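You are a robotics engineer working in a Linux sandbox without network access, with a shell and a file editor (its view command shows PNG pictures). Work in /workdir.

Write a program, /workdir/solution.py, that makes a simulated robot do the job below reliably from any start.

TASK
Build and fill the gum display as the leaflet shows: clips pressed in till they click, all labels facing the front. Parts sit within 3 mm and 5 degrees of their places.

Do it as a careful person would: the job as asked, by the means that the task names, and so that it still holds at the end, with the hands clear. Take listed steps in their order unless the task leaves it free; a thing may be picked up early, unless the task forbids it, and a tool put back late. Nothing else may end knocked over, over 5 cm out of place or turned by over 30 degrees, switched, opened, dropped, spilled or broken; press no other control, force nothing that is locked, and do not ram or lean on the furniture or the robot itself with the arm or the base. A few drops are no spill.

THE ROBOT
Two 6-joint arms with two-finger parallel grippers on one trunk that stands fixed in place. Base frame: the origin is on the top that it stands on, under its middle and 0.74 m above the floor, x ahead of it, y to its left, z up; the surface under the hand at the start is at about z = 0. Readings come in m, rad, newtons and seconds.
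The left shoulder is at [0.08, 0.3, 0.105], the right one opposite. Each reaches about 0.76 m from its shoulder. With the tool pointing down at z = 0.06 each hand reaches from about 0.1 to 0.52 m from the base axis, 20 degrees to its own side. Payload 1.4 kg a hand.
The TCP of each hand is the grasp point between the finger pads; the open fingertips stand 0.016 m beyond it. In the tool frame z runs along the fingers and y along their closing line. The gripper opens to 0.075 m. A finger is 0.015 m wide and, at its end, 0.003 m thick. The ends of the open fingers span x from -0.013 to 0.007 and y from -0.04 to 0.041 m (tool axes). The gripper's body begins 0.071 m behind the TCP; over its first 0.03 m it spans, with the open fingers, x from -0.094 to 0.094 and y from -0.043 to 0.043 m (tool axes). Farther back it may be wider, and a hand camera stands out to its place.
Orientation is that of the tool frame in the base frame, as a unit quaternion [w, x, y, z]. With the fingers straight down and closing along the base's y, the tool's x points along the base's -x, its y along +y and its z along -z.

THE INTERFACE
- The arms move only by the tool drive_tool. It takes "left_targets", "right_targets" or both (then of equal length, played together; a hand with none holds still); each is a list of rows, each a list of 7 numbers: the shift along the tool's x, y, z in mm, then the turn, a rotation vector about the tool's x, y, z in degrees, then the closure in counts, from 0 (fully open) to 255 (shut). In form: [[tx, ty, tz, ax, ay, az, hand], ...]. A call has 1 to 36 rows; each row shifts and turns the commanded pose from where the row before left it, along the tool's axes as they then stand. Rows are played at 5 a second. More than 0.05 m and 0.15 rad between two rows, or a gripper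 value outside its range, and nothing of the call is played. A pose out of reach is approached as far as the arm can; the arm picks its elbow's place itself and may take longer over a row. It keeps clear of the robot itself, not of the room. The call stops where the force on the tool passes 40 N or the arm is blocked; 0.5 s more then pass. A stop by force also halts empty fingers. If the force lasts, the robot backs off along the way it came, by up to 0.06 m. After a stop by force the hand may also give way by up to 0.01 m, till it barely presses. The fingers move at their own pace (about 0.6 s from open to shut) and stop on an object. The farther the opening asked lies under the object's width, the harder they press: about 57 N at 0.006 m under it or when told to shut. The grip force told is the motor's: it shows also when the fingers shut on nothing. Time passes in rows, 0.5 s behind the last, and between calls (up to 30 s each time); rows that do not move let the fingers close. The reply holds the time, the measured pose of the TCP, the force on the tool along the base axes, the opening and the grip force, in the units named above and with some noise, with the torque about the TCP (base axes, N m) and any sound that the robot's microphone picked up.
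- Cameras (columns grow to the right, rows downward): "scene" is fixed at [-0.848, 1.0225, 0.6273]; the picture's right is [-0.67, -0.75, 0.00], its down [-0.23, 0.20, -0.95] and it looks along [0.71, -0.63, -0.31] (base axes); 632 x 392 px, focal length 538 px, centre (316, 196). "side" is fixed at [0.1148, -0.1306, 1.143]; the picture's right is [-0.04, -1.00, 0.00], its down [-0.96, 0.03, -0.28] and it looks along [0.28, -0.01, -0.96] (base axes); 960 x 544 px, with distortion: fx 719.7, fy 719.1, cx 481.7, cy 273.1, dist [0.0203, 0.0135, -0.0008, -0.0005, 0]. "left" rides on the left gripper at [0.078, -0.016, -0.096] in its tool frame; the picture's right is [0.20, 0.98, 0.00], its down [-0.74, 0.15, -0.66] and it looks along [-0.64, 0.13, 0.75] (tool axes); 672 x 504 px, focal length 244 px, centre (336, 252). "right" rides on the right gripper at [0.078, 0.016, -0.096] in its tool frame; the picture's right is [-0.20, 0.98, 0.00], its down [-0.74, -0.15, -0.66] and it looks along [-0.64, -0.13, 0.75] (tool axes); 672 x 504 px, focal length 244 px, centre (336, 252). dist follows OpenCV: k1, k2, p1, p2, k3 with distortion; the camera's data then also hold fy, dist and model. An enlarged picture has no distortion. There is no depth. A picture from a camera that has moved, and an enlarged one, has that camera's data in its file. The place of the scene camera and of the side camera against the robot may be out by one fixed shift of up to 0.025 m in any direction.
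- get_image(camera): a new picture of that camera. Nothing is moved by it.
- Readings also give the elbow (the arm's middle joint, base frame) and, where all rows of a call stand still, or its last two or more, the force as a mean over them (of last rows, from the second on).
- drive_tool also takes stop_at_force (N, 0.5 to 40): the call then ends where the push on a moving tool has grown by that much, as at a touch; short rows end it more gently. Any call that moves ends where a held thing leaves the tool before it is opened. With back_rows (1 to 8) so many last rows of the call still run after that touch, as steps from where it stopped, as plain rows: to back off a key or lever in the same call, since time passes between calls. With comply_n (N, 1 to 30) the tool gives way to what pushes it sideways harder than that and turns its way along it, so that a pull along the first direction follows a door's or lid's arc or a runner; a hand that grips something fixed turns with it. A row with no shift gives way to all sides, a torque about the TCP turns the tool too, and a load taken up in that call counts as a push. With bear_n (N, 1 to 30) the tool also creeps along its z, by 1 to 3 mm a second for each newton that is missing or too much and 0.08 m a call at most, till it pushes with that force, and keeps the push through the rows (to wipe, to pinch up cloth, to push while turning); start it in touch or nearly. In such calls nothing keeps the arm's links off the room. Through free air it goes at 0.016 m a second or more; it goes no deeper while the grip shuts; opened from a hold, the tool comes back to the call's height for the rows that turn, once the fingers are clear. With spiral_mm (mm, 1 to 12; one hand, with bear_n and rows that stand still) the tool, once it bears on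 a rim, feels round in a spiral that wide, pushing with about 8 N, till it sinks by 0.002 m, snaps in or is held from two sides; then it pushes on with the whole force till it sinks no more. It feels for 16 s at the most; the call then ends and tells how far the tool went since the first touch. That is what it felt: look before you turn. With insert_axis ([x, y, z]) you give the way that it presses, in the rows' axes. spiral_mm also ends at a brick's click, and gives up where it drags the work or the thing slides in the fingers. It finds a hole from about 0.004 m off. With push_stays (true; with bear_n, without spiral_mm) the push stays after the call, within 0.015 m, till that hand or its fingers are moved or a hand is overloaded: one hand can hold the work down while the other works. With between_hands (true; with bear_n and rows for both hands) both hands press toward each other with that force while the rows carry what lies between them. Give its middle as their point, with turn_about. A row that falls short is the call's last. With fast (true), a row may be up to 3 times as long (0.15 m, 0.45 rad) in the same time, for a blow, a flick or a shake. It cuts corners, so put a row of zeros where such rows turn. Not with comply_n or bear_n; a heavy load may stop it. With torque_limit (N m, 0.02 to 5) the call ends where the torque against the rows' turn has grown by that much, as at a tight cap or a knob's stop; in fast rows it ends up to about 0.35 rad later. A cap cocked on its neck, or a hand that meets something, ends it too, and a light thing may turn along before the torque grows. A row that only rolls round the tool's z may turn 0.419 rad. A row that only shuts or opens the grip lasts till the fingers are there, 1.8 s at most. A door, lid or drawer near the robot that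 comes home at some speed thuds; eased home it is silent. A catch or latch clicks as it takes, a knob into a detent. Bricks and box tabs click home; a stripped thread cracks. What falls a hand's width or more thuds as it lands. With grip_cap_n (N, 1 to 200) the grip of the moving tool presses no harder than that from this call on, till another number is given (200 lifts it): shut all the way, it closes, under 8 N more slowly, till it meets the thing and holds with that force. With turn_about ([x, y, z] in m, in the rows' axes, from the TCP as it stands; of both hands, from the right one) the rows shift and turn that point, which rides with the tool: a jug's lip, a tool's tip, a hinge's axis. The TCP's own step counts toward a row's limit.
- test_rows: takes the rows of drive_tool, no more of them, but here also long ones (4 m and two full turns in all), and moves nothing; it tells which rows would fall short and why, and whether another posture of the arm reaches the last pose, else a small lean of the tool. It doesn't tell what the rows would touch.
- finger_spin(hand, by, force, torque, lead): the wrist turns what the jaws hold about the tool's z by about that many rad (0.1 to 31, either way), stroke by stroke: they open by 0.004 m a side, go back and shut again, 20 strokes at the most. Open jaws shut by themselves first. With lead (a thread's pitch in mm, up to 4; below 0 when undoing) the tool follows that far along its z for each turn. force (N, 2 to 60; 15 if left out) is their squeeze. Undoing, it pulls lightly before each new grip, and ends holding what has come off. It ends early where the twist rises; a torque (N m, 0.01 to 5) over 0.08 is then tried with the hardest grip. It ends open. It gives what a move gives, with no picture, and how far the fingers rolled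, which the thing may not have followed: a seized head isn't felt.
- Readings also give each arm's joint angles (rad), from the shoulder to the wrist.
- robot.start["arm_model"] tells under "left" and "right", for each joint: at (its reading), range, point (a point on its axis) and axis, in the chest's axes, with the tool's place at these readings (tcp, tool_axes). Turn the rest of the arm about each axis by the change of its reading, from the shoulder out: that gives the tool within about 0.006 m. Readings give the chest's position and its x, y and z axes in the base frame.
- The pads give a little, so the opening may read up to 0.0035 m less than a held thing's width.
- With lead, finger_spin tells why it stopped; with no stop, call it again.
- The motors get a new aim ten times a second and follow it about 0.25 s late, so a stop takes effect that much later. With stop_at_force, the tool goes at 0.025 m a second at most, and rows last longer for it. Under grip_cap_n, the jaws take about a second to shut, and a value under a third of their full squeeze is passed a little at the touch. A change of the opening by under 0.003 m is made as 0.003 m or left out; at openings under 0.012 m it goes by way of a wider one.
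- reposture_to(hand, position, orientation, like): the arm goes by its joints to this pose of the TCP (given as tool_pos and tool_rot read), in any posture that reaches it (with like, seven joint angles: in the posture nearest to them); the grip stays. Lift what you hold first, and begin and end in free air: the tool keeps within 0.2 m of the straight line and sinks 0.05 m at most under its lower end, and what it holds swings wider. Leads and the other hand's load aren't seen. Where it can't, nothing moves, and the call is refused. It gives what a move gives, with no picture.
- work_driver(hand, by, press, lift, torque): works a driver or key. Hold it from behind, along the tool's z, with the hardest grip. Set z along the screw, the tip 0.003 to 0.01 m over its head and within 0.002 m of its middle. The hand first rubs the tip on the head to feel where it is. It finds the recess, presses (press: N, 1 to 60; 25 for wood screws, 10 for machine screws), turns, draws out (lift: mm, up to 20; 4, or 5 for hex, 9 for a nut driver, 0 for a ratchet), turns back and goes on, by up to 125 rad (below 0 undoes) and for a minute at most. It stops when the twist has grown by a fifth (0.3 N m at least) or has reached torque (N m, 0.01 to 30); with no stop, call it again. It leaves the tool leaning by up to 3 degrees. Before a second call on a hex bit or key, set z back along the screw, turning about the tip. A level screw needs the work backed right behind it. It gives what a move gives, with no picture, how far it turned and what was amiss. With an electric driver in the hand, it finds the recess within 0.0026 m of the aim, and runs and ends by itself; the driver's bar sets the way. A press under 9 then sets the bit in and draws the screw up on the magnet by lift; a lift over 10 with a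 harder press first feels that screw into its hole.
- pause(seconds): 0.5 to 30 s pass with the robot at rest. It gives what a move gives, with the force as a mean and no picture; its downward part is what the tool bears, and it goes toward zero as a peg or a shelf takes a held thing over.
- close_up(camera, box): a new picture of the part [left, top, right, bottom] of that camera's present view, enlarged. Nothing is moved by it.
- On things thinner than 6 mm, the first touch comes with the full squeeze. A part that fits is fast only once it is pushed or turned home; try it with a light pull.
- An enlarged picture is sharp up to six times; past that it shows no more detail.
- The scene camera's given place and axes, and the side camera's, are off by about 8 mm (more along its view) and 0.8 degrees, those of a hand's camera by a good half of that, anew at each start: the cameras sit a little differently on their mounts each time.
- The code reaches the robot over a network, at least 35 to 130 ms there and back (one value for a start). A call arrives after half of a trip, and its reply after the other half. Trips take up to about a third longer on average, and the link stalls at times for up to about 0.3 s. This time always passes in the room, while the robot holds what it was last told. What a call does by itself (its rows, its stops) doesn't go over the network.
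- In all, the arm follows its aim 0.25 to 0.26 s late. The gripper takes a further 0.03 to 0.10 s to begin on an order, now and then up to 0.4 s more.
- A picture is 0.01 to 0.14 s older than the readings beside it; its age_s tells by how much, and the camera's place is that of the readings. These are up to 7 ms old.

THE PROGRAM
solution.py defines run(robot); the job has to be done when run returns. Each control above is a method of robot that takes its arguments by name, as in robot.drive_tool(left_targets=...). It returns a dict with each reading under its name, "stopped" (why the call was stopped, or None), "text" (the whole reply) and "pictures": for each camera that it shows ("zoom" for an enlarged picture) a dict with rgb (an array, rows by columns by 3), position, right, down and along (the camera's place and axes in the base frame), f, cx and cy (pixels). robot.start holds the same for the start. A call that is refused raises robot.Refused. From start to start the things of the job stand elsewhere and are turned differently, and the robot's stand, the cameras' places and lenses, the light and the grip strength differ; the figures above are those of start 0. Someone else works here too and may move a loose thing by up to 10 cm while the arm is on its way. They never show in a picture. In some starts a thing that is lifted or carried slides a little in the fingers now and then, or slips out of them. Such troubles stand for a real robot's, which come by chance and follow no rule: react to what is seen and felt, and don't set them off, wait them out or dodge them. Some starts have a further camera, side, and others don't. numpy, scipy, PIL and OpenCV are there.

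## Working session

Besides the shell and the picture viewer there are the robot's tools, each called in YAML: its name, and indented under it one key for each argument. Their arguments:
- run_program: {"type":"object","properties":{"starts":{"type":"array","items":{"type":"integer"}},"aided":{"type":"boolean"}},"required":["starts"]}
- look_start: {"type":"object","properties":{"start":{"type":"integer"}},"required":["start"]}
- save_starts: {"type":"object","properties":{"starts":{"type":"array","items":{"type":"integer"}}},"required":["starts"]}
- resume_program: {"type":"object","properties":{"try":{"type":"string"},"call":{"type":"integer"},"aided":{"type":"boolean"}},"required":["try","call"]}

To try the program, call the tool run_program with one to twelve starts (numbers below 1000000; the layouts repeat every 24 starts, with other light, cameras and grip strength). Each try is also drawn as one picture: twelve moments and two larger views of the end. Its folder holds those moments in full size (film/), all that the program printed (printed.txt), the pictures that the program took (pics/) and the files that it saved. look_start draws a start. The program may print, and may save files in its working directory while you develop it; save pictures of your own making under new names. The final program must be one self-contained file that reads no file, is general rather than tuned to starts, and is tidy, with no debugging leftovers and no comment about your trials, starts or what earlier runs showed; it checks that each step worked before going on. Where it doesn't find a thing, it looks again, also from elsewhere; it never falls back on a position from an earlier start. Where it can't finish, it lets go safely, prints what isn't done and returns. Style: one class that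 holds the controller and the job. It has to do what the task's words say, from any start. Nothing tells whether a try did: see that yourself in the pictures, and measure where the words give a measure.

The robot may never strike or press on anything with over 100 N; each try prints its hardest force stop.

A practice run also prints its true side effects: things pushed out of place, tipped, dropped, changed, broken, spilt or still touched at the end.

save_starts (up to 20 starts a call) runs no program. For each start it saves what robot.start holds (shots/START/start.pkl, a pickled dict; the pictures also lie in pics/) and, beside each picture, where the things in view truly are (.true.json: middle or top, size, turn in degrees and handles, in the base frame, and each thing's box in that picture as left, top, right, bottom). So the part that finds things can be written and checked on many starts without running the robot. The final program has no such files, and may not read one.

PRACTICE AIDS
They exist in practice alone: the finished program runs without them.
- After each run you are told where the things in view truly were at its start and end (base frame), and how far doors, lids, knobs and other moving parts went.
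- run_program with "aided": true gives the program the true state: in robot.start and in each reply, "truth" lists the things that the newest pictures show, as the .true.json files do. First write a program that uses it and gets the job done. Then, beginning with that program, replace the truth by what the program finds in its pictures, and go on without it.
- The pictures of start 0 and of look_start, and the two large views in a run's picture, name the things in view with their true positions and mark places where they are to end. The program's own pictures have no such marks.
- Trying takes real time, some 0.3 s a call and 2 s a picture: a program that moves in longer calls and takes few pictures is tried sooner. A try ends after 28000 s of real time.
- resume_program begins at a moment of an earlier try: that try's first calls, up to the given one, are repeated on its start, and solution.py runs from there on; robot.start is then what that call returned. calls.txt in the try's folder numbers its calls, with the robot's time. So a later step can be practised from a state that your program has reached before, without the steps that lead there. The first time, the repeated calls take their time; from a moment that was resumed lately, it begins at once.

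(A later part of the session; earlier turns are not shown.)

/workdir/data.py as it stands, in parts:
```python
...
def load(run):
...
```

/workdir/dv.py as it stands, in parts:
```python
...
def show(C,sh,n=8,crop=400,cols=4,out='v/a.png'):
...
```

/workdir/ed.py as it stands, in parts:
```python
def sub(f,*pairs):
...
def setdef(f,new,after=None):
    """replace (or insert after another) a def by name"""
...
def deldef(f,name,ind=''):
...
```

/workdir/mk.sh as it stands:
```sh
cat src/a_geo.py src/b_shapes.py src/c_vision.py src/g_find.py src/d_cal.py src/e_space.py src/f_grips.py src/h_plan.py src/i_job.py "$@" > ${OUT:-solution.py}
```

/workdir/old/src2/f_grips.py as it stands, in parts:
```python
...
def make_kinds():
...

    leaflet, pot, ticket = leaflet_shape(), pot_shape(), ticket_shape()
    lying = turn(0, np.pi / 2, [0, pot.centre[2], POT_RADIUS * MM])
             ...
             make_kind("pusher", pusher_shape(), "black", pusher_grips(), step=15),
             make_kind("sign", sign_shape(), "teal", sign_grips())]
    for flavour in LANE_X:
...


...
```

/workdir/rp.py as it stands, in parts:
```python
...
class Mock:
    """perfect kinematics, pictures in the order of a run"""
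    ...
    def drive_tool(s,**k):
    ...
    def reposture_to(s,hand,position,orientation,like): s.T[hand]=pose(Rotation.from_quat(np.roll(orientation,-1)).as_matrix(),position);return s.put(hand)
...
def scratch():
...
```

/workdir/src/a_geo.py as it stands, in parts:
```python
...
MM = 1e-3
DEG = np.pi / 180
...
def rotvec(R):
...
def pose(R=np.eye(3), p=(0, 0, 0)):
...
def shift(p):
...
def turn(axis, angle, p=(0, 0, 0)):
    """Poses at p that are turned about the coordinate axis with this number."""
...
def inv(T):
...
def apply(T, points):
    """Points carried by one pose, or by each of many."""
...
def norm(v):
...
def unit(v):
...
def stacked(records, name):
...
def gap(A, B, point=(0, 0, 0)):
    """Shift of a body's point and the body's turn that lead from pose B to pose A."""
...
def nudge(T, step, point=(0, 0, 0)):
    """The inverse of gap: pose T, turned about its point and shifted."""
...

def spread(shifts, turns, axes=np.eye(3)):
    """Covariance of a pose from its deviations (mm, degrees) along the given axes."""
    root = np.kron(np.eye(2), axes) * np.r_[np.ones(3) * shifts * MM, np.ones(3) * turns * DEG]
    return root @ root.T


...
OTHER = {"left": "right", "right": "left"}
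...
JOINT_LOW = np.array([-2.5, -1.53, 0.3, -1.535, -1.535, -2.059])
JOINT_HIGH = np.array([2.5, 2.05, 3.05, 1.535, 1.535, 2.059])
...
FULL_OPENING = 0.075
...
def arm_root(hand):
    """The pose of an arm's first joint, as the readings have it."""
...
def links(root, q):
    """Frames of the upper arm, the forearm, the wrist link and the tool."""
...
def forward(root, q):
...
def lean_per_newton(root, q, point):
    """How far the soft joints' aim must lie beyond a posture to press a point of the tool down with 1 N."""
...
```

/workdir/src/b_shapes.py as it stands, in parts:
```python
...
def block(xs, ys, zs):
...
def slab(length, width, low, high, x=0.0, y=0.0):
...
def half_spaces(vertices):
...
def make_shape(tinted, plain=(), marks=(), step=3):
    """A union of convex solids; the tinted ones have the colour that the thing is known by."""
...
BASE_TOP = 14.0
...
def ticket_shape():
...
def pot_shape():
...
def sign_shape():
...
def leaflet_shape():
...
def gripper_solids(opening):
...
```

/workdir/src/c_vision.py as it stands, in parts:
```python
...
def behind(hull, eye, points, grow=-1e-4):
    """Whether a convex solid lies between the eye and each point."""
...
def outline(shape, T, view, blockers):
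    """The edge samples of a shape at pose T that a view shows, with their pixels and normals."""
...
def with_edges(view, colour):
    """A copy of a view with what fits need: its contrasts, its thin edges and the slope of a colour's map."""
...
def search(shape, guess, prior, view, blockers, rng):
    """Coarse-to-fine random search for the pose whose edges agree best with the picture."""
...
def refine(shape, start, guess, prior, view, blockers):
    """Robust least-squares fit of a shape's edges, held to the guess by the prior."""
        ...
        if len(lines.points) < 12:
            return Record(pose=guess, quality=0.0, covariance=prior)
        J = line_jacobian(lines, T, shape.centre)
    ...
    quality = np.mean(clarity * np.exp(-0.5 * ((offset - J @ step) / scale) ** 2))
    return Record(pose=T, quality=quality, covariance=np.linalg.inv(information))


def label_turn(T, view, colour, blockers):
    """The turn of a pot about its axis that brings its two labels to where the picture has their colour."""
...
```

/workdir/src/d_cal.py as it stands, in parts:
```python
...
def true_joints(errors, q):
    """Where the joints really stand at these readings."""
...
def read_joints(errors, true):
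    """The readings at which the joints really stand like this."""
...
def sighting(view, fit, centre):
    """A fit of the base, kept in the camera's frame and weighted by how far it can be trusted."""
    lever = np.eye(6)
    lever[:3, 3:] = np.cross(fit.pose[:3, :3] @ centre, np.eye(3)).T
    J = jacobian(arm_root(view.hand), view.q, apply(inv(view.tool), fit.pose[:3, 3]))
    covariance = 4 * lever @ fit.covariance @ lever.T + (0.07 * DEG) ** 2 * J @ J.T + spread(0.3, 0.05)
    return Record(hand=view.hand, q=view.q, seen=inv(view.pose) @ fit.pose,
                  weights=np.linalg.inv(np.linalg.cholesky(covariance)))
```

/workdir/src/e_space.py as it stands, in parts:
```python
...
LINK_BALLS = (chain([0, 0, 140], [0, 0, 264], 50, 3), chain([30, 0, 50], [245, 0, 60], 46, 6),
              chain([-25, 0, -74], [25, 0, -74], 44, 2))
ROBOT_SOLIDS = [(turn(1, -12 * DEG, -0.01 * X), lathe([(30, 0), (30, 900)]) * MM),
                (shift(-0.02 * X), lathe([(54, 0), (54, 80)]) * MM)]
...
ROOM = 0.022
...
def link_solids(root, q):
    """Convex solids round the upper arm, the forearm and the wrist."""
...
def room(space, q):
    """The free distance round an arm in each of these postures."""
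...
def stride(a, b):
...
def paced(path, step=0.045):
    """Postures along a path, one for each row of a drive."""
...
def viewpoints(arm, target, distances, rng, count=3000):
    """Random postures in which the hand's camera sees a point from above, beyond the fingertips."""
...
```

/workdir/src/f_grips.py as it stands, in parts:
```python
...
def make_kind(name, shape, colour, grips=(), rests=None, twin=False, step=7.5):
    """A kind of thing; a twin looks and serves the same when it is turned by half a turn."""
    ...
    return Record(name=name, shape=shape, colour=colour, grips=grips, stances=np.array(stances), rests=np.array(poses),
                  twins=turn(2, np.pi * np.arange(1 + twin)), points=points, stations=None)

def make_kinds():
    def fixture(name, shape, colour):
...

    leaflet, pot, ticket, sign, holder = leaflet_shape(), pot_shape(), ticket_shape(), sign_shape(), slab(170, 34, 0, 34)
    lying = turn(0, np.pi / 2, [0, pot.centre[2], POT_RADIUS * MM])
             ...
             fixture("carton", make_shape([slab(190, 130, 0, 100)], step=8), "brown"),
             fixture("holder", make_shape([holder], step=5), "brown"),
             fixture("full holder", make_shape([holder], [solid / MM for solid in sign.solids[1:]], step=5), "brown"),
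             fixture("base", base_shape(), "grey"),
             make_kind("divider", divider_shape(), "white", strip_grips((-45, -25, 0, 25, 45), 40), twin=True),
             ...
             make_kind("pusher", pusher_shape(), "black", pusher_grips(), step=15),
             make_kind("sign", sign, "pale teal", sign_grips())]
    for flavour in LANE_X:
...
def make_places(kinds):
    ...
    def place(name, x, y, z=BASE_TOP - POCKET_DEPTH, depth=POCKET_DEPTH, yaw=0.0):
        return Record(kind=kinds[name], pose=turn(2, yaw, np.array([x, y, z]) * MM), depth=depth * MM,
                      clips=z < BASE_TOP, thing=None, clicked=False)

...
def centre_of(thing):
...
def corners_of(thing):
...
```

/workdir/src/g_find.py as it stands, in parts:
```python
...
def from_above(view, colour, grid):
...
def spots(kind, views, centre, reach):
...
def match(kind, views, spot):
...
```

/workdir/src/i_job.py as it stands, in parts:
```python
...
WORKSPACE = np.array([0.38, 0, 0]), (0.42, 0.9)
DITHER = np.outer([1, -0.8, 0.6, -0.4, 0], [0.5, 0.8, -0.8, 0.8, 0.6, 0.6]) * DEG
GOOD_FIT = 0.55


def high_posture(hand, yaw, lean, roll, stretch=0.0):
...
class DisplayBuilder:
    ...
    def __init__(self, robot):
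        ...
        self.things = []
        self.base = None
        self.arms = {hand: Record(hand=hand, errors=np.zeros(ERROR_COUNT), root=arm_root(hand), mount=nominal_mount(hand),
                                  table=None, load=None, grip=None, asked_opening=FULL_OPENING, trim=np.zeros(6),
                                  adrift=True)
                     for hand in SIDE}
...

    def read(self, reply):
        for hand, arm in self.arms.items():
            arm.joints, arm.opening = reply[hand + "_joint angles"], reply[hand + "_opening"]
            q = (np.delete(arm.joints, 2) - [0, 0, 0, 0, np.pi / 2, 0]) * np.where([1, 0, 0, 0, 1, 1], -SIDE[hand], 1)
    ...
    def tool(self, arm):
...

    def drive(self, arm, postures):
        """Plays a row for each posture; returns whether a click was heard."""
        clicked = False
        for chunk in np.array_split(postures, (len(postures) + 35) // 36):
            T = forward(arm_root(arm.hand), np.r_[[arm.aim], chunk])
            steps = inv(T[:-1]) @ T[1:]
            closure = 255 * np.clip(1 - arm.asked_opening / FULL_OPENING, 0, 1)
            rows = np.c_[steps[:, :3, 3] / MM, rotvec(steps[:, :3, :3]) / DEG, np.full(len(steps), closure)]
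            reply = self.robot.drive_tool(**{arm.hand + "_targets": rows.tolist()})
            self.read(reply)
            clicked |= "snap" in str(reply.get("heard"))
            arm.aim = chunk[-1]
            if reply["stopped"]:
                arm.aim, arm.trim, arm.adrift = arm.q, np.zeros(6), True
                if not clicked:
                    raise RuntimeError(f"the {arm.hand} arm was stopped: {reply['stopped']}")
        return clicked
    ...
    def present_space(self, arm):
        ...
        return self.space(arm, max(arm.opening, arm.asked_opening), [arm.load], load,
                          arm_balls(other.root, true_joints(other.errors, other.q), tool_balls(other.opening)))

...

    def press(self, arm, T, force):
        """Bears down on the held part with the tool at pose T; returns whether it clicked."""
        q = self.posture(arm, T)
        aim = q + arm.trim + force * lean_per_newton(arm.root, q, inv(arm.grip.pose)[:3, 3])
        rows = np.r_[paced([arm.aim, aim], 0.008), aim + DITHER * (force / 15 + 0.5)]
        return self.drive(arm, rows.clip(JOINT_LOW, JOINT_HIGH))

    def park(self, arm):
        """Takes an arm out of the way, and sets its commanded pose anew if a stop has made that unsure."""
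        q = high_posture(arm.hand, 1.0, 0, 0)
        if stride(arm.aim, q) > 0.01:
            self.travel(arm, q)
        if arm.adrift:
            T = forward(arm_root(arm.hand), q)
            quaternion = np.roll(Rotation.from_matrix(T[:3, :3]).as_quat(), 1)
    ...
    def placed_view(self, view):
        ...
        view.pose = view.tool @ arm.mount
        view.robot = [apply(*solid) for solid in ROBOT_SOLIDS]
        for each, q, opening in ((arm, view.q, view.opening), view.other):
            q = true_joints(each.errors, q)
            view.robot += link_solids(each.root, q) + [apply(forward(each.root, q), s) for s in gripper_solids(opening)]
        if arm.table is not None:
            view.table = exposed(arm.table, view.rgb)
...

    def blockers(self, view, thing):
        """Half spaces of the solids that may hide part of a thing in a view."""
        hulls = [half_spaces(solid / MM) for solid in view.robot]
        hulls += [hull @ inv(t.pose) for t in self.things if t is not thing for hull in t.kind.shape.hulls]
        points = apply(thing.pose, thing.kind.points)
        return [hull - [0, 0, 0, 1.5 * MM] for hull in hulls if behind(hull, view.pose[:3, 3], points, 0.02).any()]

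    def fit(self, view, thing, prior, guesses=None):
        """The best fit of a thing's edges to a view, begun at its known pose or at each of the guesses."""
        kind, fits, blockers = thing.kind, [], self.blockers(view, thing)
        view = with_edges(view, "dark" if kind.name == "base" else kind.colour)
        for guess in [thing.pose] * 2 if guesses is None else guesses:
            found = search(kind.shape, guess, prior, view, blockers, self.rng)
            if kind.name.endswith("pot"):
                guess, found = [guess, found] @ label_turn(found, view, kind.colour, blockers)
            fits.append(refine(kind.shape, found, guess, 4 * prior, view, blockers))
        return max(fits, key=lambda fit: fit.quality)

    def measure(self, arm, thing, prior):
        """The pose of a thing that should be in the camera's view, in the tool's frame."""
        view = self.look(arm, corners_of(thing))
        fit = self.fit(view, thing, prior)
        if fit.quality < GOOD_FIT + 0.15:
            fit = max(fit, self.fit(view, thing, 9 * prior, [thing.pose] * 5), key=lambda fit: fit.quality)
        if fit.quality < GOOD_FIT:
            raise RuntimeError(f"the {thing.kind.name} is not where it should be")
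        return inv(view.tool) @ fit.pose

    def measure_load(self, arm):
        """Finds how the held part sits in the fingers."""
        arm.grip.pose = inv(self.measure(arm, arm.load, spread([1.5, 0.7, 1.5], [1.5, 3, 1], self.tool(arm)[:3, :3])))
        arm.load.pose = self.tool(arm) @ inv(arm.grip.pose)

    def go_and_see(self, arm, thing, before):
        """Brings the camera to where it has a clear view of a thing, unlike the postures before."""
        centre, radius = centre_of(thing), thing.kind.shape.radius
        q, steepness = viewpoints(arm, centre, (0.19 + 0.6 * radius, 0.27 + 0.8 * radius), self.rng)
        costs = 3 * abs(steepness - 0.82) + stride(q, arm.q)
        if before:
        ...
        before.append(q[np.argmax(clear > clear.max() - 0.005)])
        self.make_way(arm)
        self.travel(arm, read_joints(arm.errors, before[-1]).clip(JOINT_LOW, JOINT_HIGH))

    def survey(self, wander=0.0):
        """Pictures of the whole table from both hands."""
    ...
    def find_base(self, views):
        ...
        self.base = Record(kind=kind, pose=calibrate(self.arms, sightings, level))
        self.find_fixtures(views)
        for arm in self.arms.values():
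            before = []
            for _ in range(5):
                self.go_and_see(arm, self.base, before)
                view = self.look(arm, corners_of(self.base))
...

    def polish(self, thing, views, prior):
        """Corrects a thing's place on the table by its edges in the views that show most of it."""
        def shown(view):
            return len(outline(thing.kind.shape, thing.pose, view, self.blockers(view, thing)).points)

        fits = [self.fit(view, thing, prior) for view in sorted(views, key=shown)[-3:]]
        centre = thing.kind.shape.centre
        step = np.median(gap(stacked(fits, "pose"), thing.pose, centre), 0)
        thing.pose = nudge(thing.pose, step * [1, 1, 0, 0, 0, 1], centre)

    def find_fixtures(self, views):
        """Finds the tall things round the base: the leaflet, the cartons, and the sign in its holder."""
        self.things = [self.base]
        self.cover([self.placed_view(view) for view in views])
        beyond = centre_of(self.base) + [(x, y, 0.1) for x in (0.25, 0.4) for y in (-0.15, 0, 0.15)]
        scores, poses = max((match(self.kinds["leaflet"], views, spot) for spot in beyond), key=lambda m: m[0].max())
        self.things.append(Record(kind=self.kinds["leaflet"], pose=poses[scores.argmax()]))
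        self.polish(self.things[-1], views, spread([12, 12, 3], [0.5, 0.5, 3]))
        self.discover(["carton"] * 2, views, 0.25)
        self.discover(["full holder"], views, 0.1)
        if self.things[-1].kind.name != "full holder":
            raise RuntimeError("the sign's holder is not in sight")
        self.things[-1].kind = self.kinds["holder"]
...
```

View /workdir/v/a.jpg

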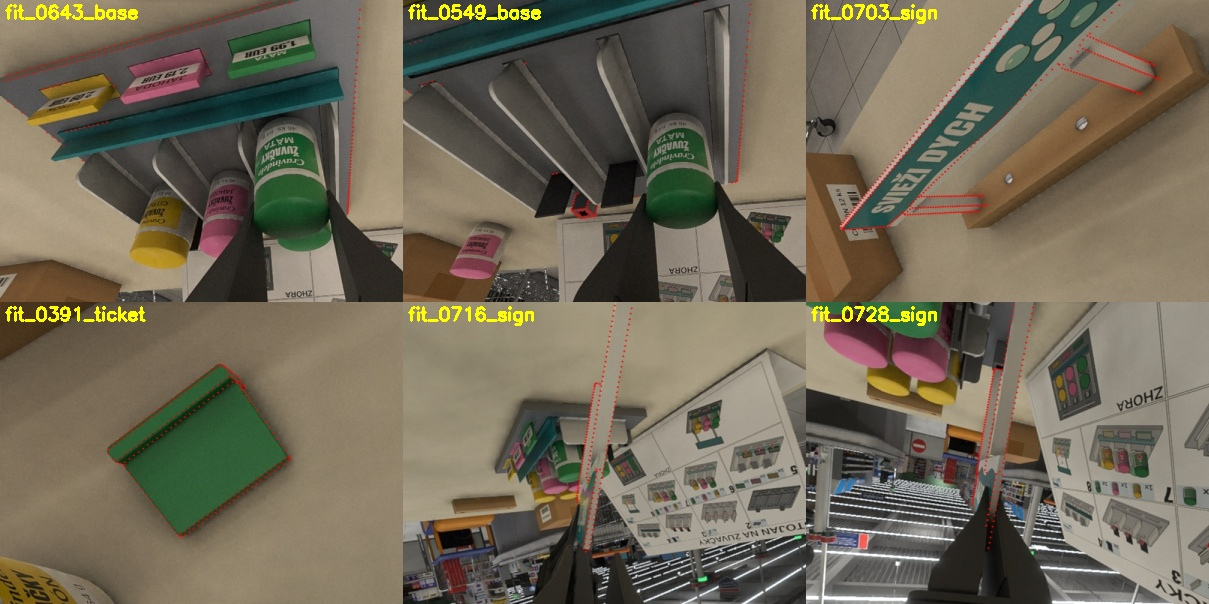

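```bash
cd /workdir && cat > /tmp/e1.py <<'E'
import sys;sys.path.insert(0,'/workdir')
from ed import *
setdef('a_geo','''
def carried(covariance, offset):
    """The covariance of a pose about a point that lies this far from the one it was given for."""
    lever = np.eye(6)
    lever[:3, 3:] = np.cross(np.eye(3), offset).T
    return lever @ covariance @ lever.T
''',after='spread')
setdef('a_geo','''
def blend(expected, seen, centre):
    """Weighs two estimates of a pose; where they are far apart, the thing has moved and the second one counts."""
    step = gap(seen.pose, expected.pose, centre)
    surprise = step @ np.linalg.solve(expected.covariance + seen.covariance, step) / 14
    prior = expected.covariance * np.clip(surprise, 1, 4) ** 2
    gain = prior @ np.linalg.inv(prior + seen.covariance)
    return Record(pose=nudge(expected.pose, gain @ step, centre), covariance=prior - gain @ prior, moved=surprise > 1)
''',after='carried')
sub('d_cal','''    lever = np.eye(6)
    lever[:3, 3:] = np.cross(fit.pose[:3, :3] @ centre, np.eye(3)).T
''','','''    covariance = 4 * lever @ fit.covariance @ lever.T + (0.07 * DEG) ** 2 * J @ J.T + spread(0.3, 0.05)
''','''    covariance = 4 * carried(fit.covariance, -fit.pose[:3, :3] @ centre)
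    covariance += (0.07 * DEG) ** 2 * J @ J.T + spread(0.3, 0.05)
''')
sub('c_vision','Record(pose=guess, quality=0.0, covariance=prior)','Record(pose=guess, guess=guess, quality=0.0, covariance=prior)',
 'Record(pose=T, quality=quality,','Record(pose=T, guess=guess, quality=quality,')
setdef('g_find','''
def print_ahead(thing, view):
    """From 1 if a view shows that the sign or a ticket has its print in front, to -1 if it shows the reverse.

    The sign is blank behind; a ticket has its colour all over but for the price's band.
    """
    is_sign = thing.kind.name == "sign"
    patch = block(range(-80, 81, 8), [0], range(128, 169, 5)) if is_sign else block(range(-18, 19, 3), [1], (11, 13, 15))
    patch = apply(thing.pose, patch * MM)
    tint, _, shown = from_above(view, thing.kind.colour, patch[:, None])
    printed = 2 * tint - 0.5 * shown if is_sign else shown - 2 * tint
    return printed.mean() * unit(patch.mean(0) - view.pose[:3, 3]) @ thing.pose[:3, 1]
''')
sub('f_grips','''             fixture("full holder", make_shape([holder], [solid / MM for solid in sign.solids[1:]], step=5), "brown"),
''','','make_shape([holder], step=5)','make_shape([slab(170, 34, 0, 34)], step=5)',
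'leaflet, pot, ticket, sign, holder = leaflet_shape(), pot_shape(), ticket_shape(), sign_shape(), slab(170, 34, 0, 34)','leaflet, pot, ticket = leaflet_shape(), pot_shape(), ticket_shape()',
'make_kind("sign", sign, ','make_kind("sign", sign_shape(), ','clips=z < BASE_TOP, thing=None, clicked=False)','clips=z < BASE_TOP, thing=None)',
'''twins=turn(2, np.pi * np.arange(1 + twin)), points=points, stations=None)''','''twins=turn(2, np.pi * np.arange(1 + twin)), points=points, stations=None,
                  sole=shape.corners[shape.corners[:, 2] < 0.1 * MM])''')

J='i_job'
sub(J,'DITHER = np.outer([1, -0.8, 0.6, -0.4, 0], [0.5, 0.8, -0.8, 0.8, 0.6, 0.6]) * DEG',
'SHAKE = np.outer([1, -0.85, 0.7, -0.55, 0.4, -0.25, 0], [0.45, 0.75, -0.65, 0.7, 0.7, 0.6]) * DEG',
'''        self.base = None
''','''        self.base = None
        self.clicked = False
        self.trouble = None
''','''asked_opening=FULL_OPENING, trim=np.zeros(6),
                                  adrift=True)''','''asked_opening=FULL_OPENING, trim=np.zeros(6))''',
'''    def read(self, reply):
''','''    def read(self, reply):
        self.clicked |= "snap" in str(reply.get("heard"))
''')
setdef(J,'''
    def drive(self, arm, postures):
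        """Plays a row for each posture."""
        for chunk in np.array_split(postures.clip(JOINT_LOW, JOINT_HIGH), (len(postures) + 35) // 36):
            T = forward(arm_root(arm.hand), np.r_[[arm.aim], chunk])
            steps = inv(T[:-1]) @ T[1:]
            closure = 255 * np.clip(1 - arm.asked_opening / FULL_OPENING, 0, 1)
            rows = np.c_[steps[:, :3, 3] / MM, rotvec(steps[:, :3, :3]) / DEG, np.full(len(steps), closure)]
            reply = self.robot.drive_tool(**{arm.hand + "_targets": rows.tolist()})
            self.read(reply)
            arm.aim = chunk[-1]
            if reply["stopped"]:
                arm.aim, arm.trim = arm.q, np.zeros(6)
                self.attempt(self.anchor, arm)
                raise RuntimeError(f"the {arm.hand} arm was stopped: {reply['stopped']}")
''')
setdef(J,'''
    def anchor(self, arm):
        """Sets an arm's commanded pose outright; rows only move it on, so that it drifts."""
        T = forward(arm_root(arm.hand), arm.aim)
        quaternion = np.roll(Rotation.from_matrix(T[:3, :3]).as_quat(), 1)
        self.read(self.robot.reposture_to(hand=arm.hand, position=T[:3, 3].tolist(),
                                          orientation=quaternion.tolist(), like=arm.joints))
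''',after='drive')
setdef(J,'''
    def slide(self, arm, T, gain=0.0, shake=0.0, step=0.015):
        """Goes straight to a pose.

        The gain is the share of the arm's present lag that is made up for; a fading shake overcomes friction.
        """
        arm.trim = arm.trim + gain * (arm.aim - arm.trim - arm.q)
        start = self.tool(arm)
        way = gap(T, start)
        poses = nudge(start, np.linspace(0 * way, way, int(norm(way[:3]) / 0.012) + 2)[1:])
        rows = paced([arm.aim, *self.posture(arm, poses) + arm.trim], step)
        self.drive(arm, np.r_[rows, rows[-1] + shake * SHAKE] if shake else rows)
''')
setdef(J,'''
    def settle(self, arm, T, points, tolerance, gains, shake=0.0):
        """Goes to a pose until the given points of the tool are within a tolerance (x, y, z) of their places."""
        for gain in gains:
            self.slide(arm, T, gain, shake)
            if norm((apply(self.tool(arm), points) - apply(T, points)) / tolerance).max() < 1:
                break
''')
setdef(J,'''
    def press(self, arm, T, force):
        """Bears down on the held part with the tool at pose T, rocking it a little."""
        q = self.posture(arm, T)
        aim = q + arm.trim + force * lean_per_newton(arm.root, q, inv(arm.grip.pose)[:3, 3])
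        self.drive(arm, np.r_[paced([arm.aim, aim], 0.008), aim + SHAKE * (force / 22 + 0.7)])
''')
setdef(J,'''
    def park(self, arm):
        q = high_posture(arm.hand, 1.0, 0, 0)
        if stride(arm.aim, q) > 0.01:
            self.travel(arm, q)
            self.attempt(self.anchor, arm)
''')
setdef(J,'''
    def hiders(self, thing, solids):
        """Half spaces of these solids of the robot and of all things but one."""
        hulls = [half_spaces(solid / MM) for solid in solids]
        return hulls + [hull @ inv(t.pose) for t in self.things if t is not thing for hull in t.kind.shape.hulls]
''',after='cover')
setdef(J,'''
    def blockers(self, view, thing):
        """Half spaces of the solids that may hide part of a thing in a view."""
        points = apply(thing.pose, thing.kind.points)
        return [hull - [0, 0, 0, 1.5 * MM] for hull in self.hiders(thing, view.robot)
                if behind(hull, view.pose[:3, 3], points, 0.02).any()]
''')
sub(J,'''        view.robot = [apply(*solid) for solid in ROBOT_SOLIDS]
        for each, q, opening in ((arm, view.q, view.opening), view.other):
            q = true_joints(each.errors, q)
            view.robot += link_solids(each.root, q) + [apply(forward(each.root, q), s) for s in gripper_solids(opening)]
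''','''        view.robot = [apply(*solid) for solid in ROBOT_SOLIDS]
        view.robot += arm_solids(arm, view.q, view.opening) + arm_solids(*view.other)
''')
deldef('e_space','link_solids')
setdef('e_space','''
def arm_solids(arm, readings, opening):
    """Convex solids round the upper arm, the forearm, the wrist and the gripper."""
    ball, frames = unit(block(*[(-1, 0, 1)] * 3)), links(arm.root, true_joints(arm.errors, readings))
    solids = [np.concatenate([b[:3] + b[3] * ball for b in balls] + [0.04 * ball]) for balls in LINK_BALLS]
    return [*map(apply, frames, solids), *(apply(frames[3], solid) for solid in gripper_solids(opening))]
''',after='arm_balls')
setdef(J,'''
    def fit(self, view, thing, prior, guesses=None):
        """The best fit of a thing's edges to a view, begun at its known pose or at each of the guesses."""
        kind, fits, blockers = thing.kind, [], self.blockers(view, thing)
        view = with_edges(view, "dark" if kind.name == "base" else kind.colour)
        for guess in [thing.pose] * 2 if guesses is None else guesses:
            found = search(kind.shape, guess, prior, view, blockers, self.rng)
            if kind.name.endswith("pot") and guesses is not None:
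                guess, found = [guess, found] @ label_turn(found, view, kind.colour, blockers)
            fits.append(refine(kind.shape, found, guess, 4 * prior, view, blockers))
        return max(fits, key=lambda fit: fit.quality)
''')
setdef(J,'''
    def measure(self, arm, thing, prior):
        """Where a hand's camera finds a thing, weighed against where it was expected; None if it does not show."""
        view, range_ = self.look(arm, corners_of(thing)), 3 * prior + spread(0.7, 0.4)
        fit = self.fit(view, thing, range_)
        if fit.quality < GOOD_FIT + 0.15:
            wider = self.fit(view, thing, 9 * range_, [thing.pose] * 5)
            fit = wider if wider.quality > fit.quality + 0.04 else fit
        return weighed(fit, prior, thing.kind.shape.centre) if fit.quality > GOOD_FIT else None
''')
setdef('c_vision','''
def weighed(fit, prior, centre):
    """A fit, trusted less than its edges alone would say, blended with the guess that it began at."""
    seen = Record(pose=fit.pose, covariance=6 * fit.covariance + spread(0.1, 0.05))
    return blend(Record(pose=fit.guess, covariance=prior), seen, centre)
''',after='refine')
setdef(J,'''
    def measure_load(self, arm):
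        """Checks how the held part sits in the fingers."""
        found = self.measure(arm, arm.load, spread([1.5, 0.5, 1.5], [1.5, 2, 1], self.tool(arm)[:3, :3]))
        if not found or arm.opening < EMPTY:
            raise RuntimeError(f"the {arm.load.kind.name} has slipped")
        if found.moved:
            arm.load.pose, arm.grip.pose = found.pose, inv(found.pose) @ self.tool(arm)
        return found
''')
sub(J,'GOOD_FIT = 0.55\n','GOOD_FIT = 0.55\nEMPTY = 0.6 * MM\n')
setdef(J,'''
    def against_base(self, arm, thing, found):
        """Takes an arm's own error out of a part's measured pose, by how the base looks to the same camera."""
        base = self.measure(arm, self.base, spread(2, 0.5)) or Record(pose=self.base.pose, covariance=spread(8, 1.5))
        covariance = found.covariance + carried(base.covariance, centre_of(thing) - centre_of(self.base))
        self.move_base(base.pose, 0.4)
        return Record(pose=inv(base.pose) @ found.pose, covariance=turned(covariance, self.base.pose[:3, :3].T))
''',after='measure_load')
setdef('a_geo','''
def turned(covariance, axes):
    return np.kron(np.eye(2), axes) @ covariance @ np.kron(np.eye(2), axes.T)
''',after='nudge')
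setdef('a_geo','''
def spread(shifts, turns, axes=np.eye(3)):
    """Covariance of a pose from its deviations (mm, degrees) along the given axes."""
    return turned(np.diag(np.r_[np.ones(3) * shifts * MM, np.ones(3) * turns * DEG] ** 2), axes)
''')
setdef(J,'''
    def move_base(self, seen, share):
        """Moves the base, and what is on it, along the table by a share of the way to where it was seen."""
        change = nudge(self.base.pose, share * gap(seen, self.base.pose) * [1, 1, 0, 0, 0, 1]) @ inv(self.base.pose)
        for thing in [self.base] + [place.thing for place in self.places if place.thing]:
            thing.pose = change @ thing.pose
''',after='against_base')
setdef(J,'''
    def go_and_see(self, arm, thing, before, points=None):
        """Brings the camera to where it has a clear view of these points of a thing, unlike the postures before."""
        points = apply(thing.pose, thing.kind.points[::4] if points is None else points)
        radius, space = thing.kind.shape.radius, self.present_space(arm)
        space.floor, space.other[:, 3] = 0.075, space.other[:, 3] + 0.025
        other = self.arms[OTHER[arm.hand]]
        near, far = 0.19 + 0.6 * radius, 0.27 + 0.8 * radius + 0.14 * bool(other.load)
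        q, steepness = viewpoints(arm, points.mean(0), (near, far), self.rng)
        free = room(space, q[:500]) > ROOM
        if not free.any():
            raise RuntimeError(f"the {arm.hand} camera cannot get a view of the {thing.kind.name}")
        q, steepness = q[:500][free], steepness[:500][free]
        eyes = (forward(arm.root, q) @ arm.mount)[:, :3, 3]
        hulls = self.hiders(thing, [apply(*ROBOT_SOLIDS[0]), *arm_solids(other, other.q, other.opening)])
        hidden = np.mean([np.any([behind(hull, point, eyes) for hull in hulls], 0) for point in points + 2 * MM * Z], 0)
        costs = 6 * hidden + 3 * abs(steepness - 0.82) + 3 * norm(eyes - points.mean(0)) + stride(q, arm.q)
        if before:
            costs -= 6 * cdist(eyes, before).min(1).clip(max=0.2)
        before.append(eyes[costs.argmin()])
        self.travel(arm, read_joints(arm.errors, q[costs.argmin()]).clip(JOINT_LOW, JOINT_HIGH))
''')
E
python /tmp/e1.py && grep -n "go_and_see\|self.measure(\|self.press(\|self.slide(\|self.settle(" src/i_job.py
```

```text
123:            self.slide(arm, T, gain, shake)
213:        found = self.measure(arm, arm.load, spread([1.5, 0.5, 1.5], [1.5, 2, 1], self.tool(arm)[:3, :3]))
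222:        base = self.measure(arm, self.base, spread(2, 0.5)) or Record(pose=self.base.pose, covariance=spread(8, 1.5))
233:    def go_and_see(self, arm, thing, before, points=None):
304:                self.go_and_see(arm, self.base, before)
388:            self.go_and_see(arm, thing, before)
503:        T = self.tool(arm) @ self.measure(arm, thing, prior) @ grip.pose
504:        self.slide(arm, T @ grip.back @ shift(0.013 * Z))
505:        self.settle(arm, T, np.array([FINGER_TIP * Z]), 1.2 * MM, 4)
517:        self.slide(arm, self.tool(arm) @ arm.grip.back)
522:        self.slide(arm, LIFT @ self.tool(arm), step=0.01)
535:        self.slide(arm, shift(0.008 * Z) @ tool)
536:        self.press(arm, tool, 2)
545:            self.slide(arm, base @ shift([0, -0.001, place.depth + 0.013]) @ goal @ arm.grip.pose)
547:            base = self.tool(arm) @ self.measure(arm, self.base, spread(3, 0.7))
551:            self.slide(arm, shift((place.depth + 0.007) * Z) @ home, 1.0)
552:            self.settle(arm, shift((place.depth + 0.003) * Z) @ home, sole, np.array([0.7, 0.7, 2.5]) * MM, 6)
553:            place.clicked = self.press(arm, home, 4 if place.depth else 1.5)
562:            place.clicked = place.clicked or any(self.press(arm, home, force) for force in PRESS_FORCES)
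```

```bash
cd /workdir && cat > /tmp/e2.py <<'E'
import sys;sys.path.insert(0,'/workdir')
from ed import *
J='i_job'
sub(J,'''        """Brings the camera to where it has a clear view of these points of a thing, unlike the postures before."""
        points = apply(thing.pose, thing.kind.points[::4] if points is None else points)
''','''        """Brings the camera to a clear view of a thing, or of some points at it, that is unlike those before."""
        points = apply(thing.pose, thing.kind.points[::4]) if points is None else points
''','''        if before:
            costs -= 6 * cdist(eyes, before).min(1).clip(max=0.2)
        before.append(eyes[costs.argmin()])
''','''        traits = np.c_[0.8 * q, 5 * eyes]
        if before:
            costs -= cdist(traits, before).min(1)
        before.append(traits[costs.argmin()])
''','''            before = []
            for _ in range(5):
''','''            self.make_way(arm)
            before = []
            for _ in range(5):
''')
setdef(J,'''
    def polish(self, thing, views, prior):
        """Corrects a thing's place on the table by its edges in the views that show most of it; tells how they fit."""
        def shown(view):
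            return len(outline(thing.kind.shape, thing.pose, view, self.blockers(view, thing)).points)

        fits = [self.fit(view, thing, prior) for view in sorted(views, key=shown)[-3:]]
        centre = thing.kind.shape.centre
        step = np.median(gap(stacked(fits, "pose"), thing.pose, centre), 0)
        thing.pose = nudge(thing.pose, step * [1, 1, 0, 0, 0, 1], centre)
        return stacked(fits, "quality").mean()
''')
setdef(J,'''
    def find_fixtures(self, views):
        """Finds the tall things round the base: the leaflet, the cartons, and the sign in its holder."""
        self.things = [self.base]
        self.cover([self.placed_view(view) for view in views])
        beyond = centre_of(self.base) + [(x, y, 0.1) for x in (0.25, 0.4) for y in (-0.15, 0, 0.15)]
        scores, poses = max((match(self.kinds["leaflet"], views, spot) for spot in beyond), key=lambda m: m[0].max())
        self.things.append(Record(kind=self.kinds["leaflet"], pose=poses[scores.argmax()]))
        self.polish(self.things[-1], views, spread([12, 12, 3], [0.5, 0.5, 3]))
        self.discover(["carton"] * 2, views, 0.25)
        self.find_sign(views)
''')
setdef(J,'''
    def find_sign(self, views):
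        """Finds the brown holder over which the sign's edges and its print show best."""
        kind, found = self.kinds["holder"], []
        self.things = [thing for thing in self.things if thing.kind is not kind]
        self.cover(views)
        for spot in spots(kind, views, *WORKSPACE)[:6]:
            scores, poses = match(kind, views, spot)
            sign = Record(kind=self.kinds["sign"], pose=poses[scores.argmax()] @ shift(HOLDER_FLOOR * Z))
            quality = self.polish(sign, views, spread([8, 8, 2], [0.5, 0.5, 4]))
            ahead = sum(print_ahead(sign, view) for view in views)
            sign.pose = sign.pose @ turn(2, np.pi * (ahead < 0))
            found.append((quality + 0.5 * scores.max() + 0.2 * np.tanh(abs(ahead)), sign))
        score, sign = max(found, key=lambda item: item[0], default=(0, None))
        if score > GOOD_FIT:
            self.things += [Record(kind=kind, pose=sign.pose @ shift(-HOLDER_FLOOR * Z)), sign]
''',after='find_fixtures')
sub(J,'GOOD_FIT = 0.55\n','GOOD_FIT = 0.55\nHOLDER_FLOOR = 4 * MM\n')
E
python /tmp/e2.py && cat > t2.py <<'E'
exec(open('/workdir/rp.py').read())
for s in map(int,sys.argv[1:]):
    scratch();D=Dev(Mock('/workdir/runs/%s_start%d'%('019' if s==0 else '021' if s<12 else '018',s),s));d0=D.find_sign
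    t=[t for t in truth(s) if 'sign' in t['name']][0];out=[];p0=D.polish;m0=match
    def pol(th,V,pr):
        if th.kind.name!='sign': return p0(th,V,pr)
        e0=1e3*norm(th.pose[:2,3]-t['centre'][:2]);q=p0(th,V,pr);out.append('q%.2f a%.1f %d>%d|'%(q,sum(print_ahead(th,v) for v in V),e0,1e3*norm(th.pose[:2,3]-t['centre'][:2])));return q
    def fs(V):
        d0(V);T=D.things[-1].pose;print(s,D.things[-1].kind.name,'%d %.0f'%(1e3*norm(T[:2,3]-t['centre'][:2]),(np.arctan2(T[1,0],T[0,0])/DEG-t['yaw']+180)%360-180),'::',*out,flush=True);raise KeyError
    D.find_sign=fs;D.polish=pol
    try: D.prepare()
    except KeyError: pass
E
(python t2.py 0 1 2 3 4 5 6 7 8 9 10 11 & python t2.py 12 13 14 15 16 17 18 19 20 21 22 23; wait) 2>&1 | sort -n
```

```text
0 sign 1 -0 :: q0.84 a-1.4 7>1| q0.28 a-0.1 329>320| q0.32 a-0.2 969>968|
1 sign 2 0 :: q0.70 a-1.3 1>2| q0.74 a-1.3 2>2| q0.39 a-0.1 929>918| q0.33 a0.2 997>991|
2 sign 3 0 :: q0.83 a0.9 3>3| q0.83 a0.9 1>3| q0.44 a0.0 1149>1139| q0.35 a0.0 293>307|
3 sign 2 -1 :: q0.82 a1.4 8>2| q0.36 a-0.1 1430>1432|
4 sign 2 0 :: q0.80 a0.9 1>2| q0.38 a0.0 1184>1182|
5 sign 2 -0 :: q0.81 a-1.1 4>2| q0.20 a-0.1 1486>1488| q0.46 a-0.5 1058>1081| q0.09 a0.0 1565>1565|
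6 sign 4 -1 :: q0.80 a-1.4 11>4|
7 sign 4 0 :: q0.77 a-1.4 3>4| q0.15 a-0.1 1490>1497| q0.46 a0.1 973>952|
8 sign 1 0 :: q0.78 a-1.9 7>1| q0.78 a-1.9 3>1|
9 sign 1 -0 :: q0.84 a-1.5 4>1| q0.84 a-1.5 3>1| q0.27 a-0.1 1458>1458| q0.43 a-0.5 1068>1079| q0.10 a0.0 1538>1538|
10 sign 0 0 :: q0.82 a-1.5 2>0| q0.82 a-1.5 2>0|
11 sign 1 -0 :: q0.79 a-1.4 8>1| q0.78 a-1.4 7>1| q0.38 a0.2 985>977|
12 sign 1 -0 :: q0.80 a-1.0 7>1| q0.27 a0.1 337>344|
13 sign 1 -0 :: q0.77 a0.6 5>1| q0.29 a0.0 806>805| q0.44 a0.1 990>977| q0.13 a-0.2 1435>1435| q0.20 a-0.3 1106>1104|
14 sign 2 -1 :: q0.81 a-1.0 6>2| q0.13 a-0.2 1496>1496|
15 sign 2 -0 :: q0.82 a-1.3 4>2| q0.34 a0.0 919>904|
16 sign 2 0 :: q0.77 a-1.5 5>2| q0.77 a-1.5 7>2| q0.30 a0.1 337>343| q0.24 a-0.2 1467>1480|
17 sign 2 -0 :: q0.82 a-1.5 5>2| q0.82 a-1.5 9>2| q0.44 a0.2 930>898| q0.36 a0.0 935>948|
18 sign 3 0 :: q0.81 a-1.2 5>3| q0.81 a-1.2 10>3|
19 sign 4 1 :: q0.73 a-1.2 2>3| q0.76 a-1.2 4>4| q0.35 a0.2 947>949| q0.34 a0.2 963>962| q0.38 a0.8 392>406| q0.30 a0.3 938>920|
20 sign 7 0 :: q0.77 a-0.6 2>7|
21 sign 4 -0 :: q0.71 a-1.4 2>4|
22 sign 11 0 :: q0.77 a-0.7 5>11| q0.35 a0.6 332>336| q0.45 a-0.4 1068>1080|
23 sign 2 -0 :: q0.78 a-1.3 6>2| q0.78 a-1.3 4>2| q0.34 a-0.1 969>958|
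```

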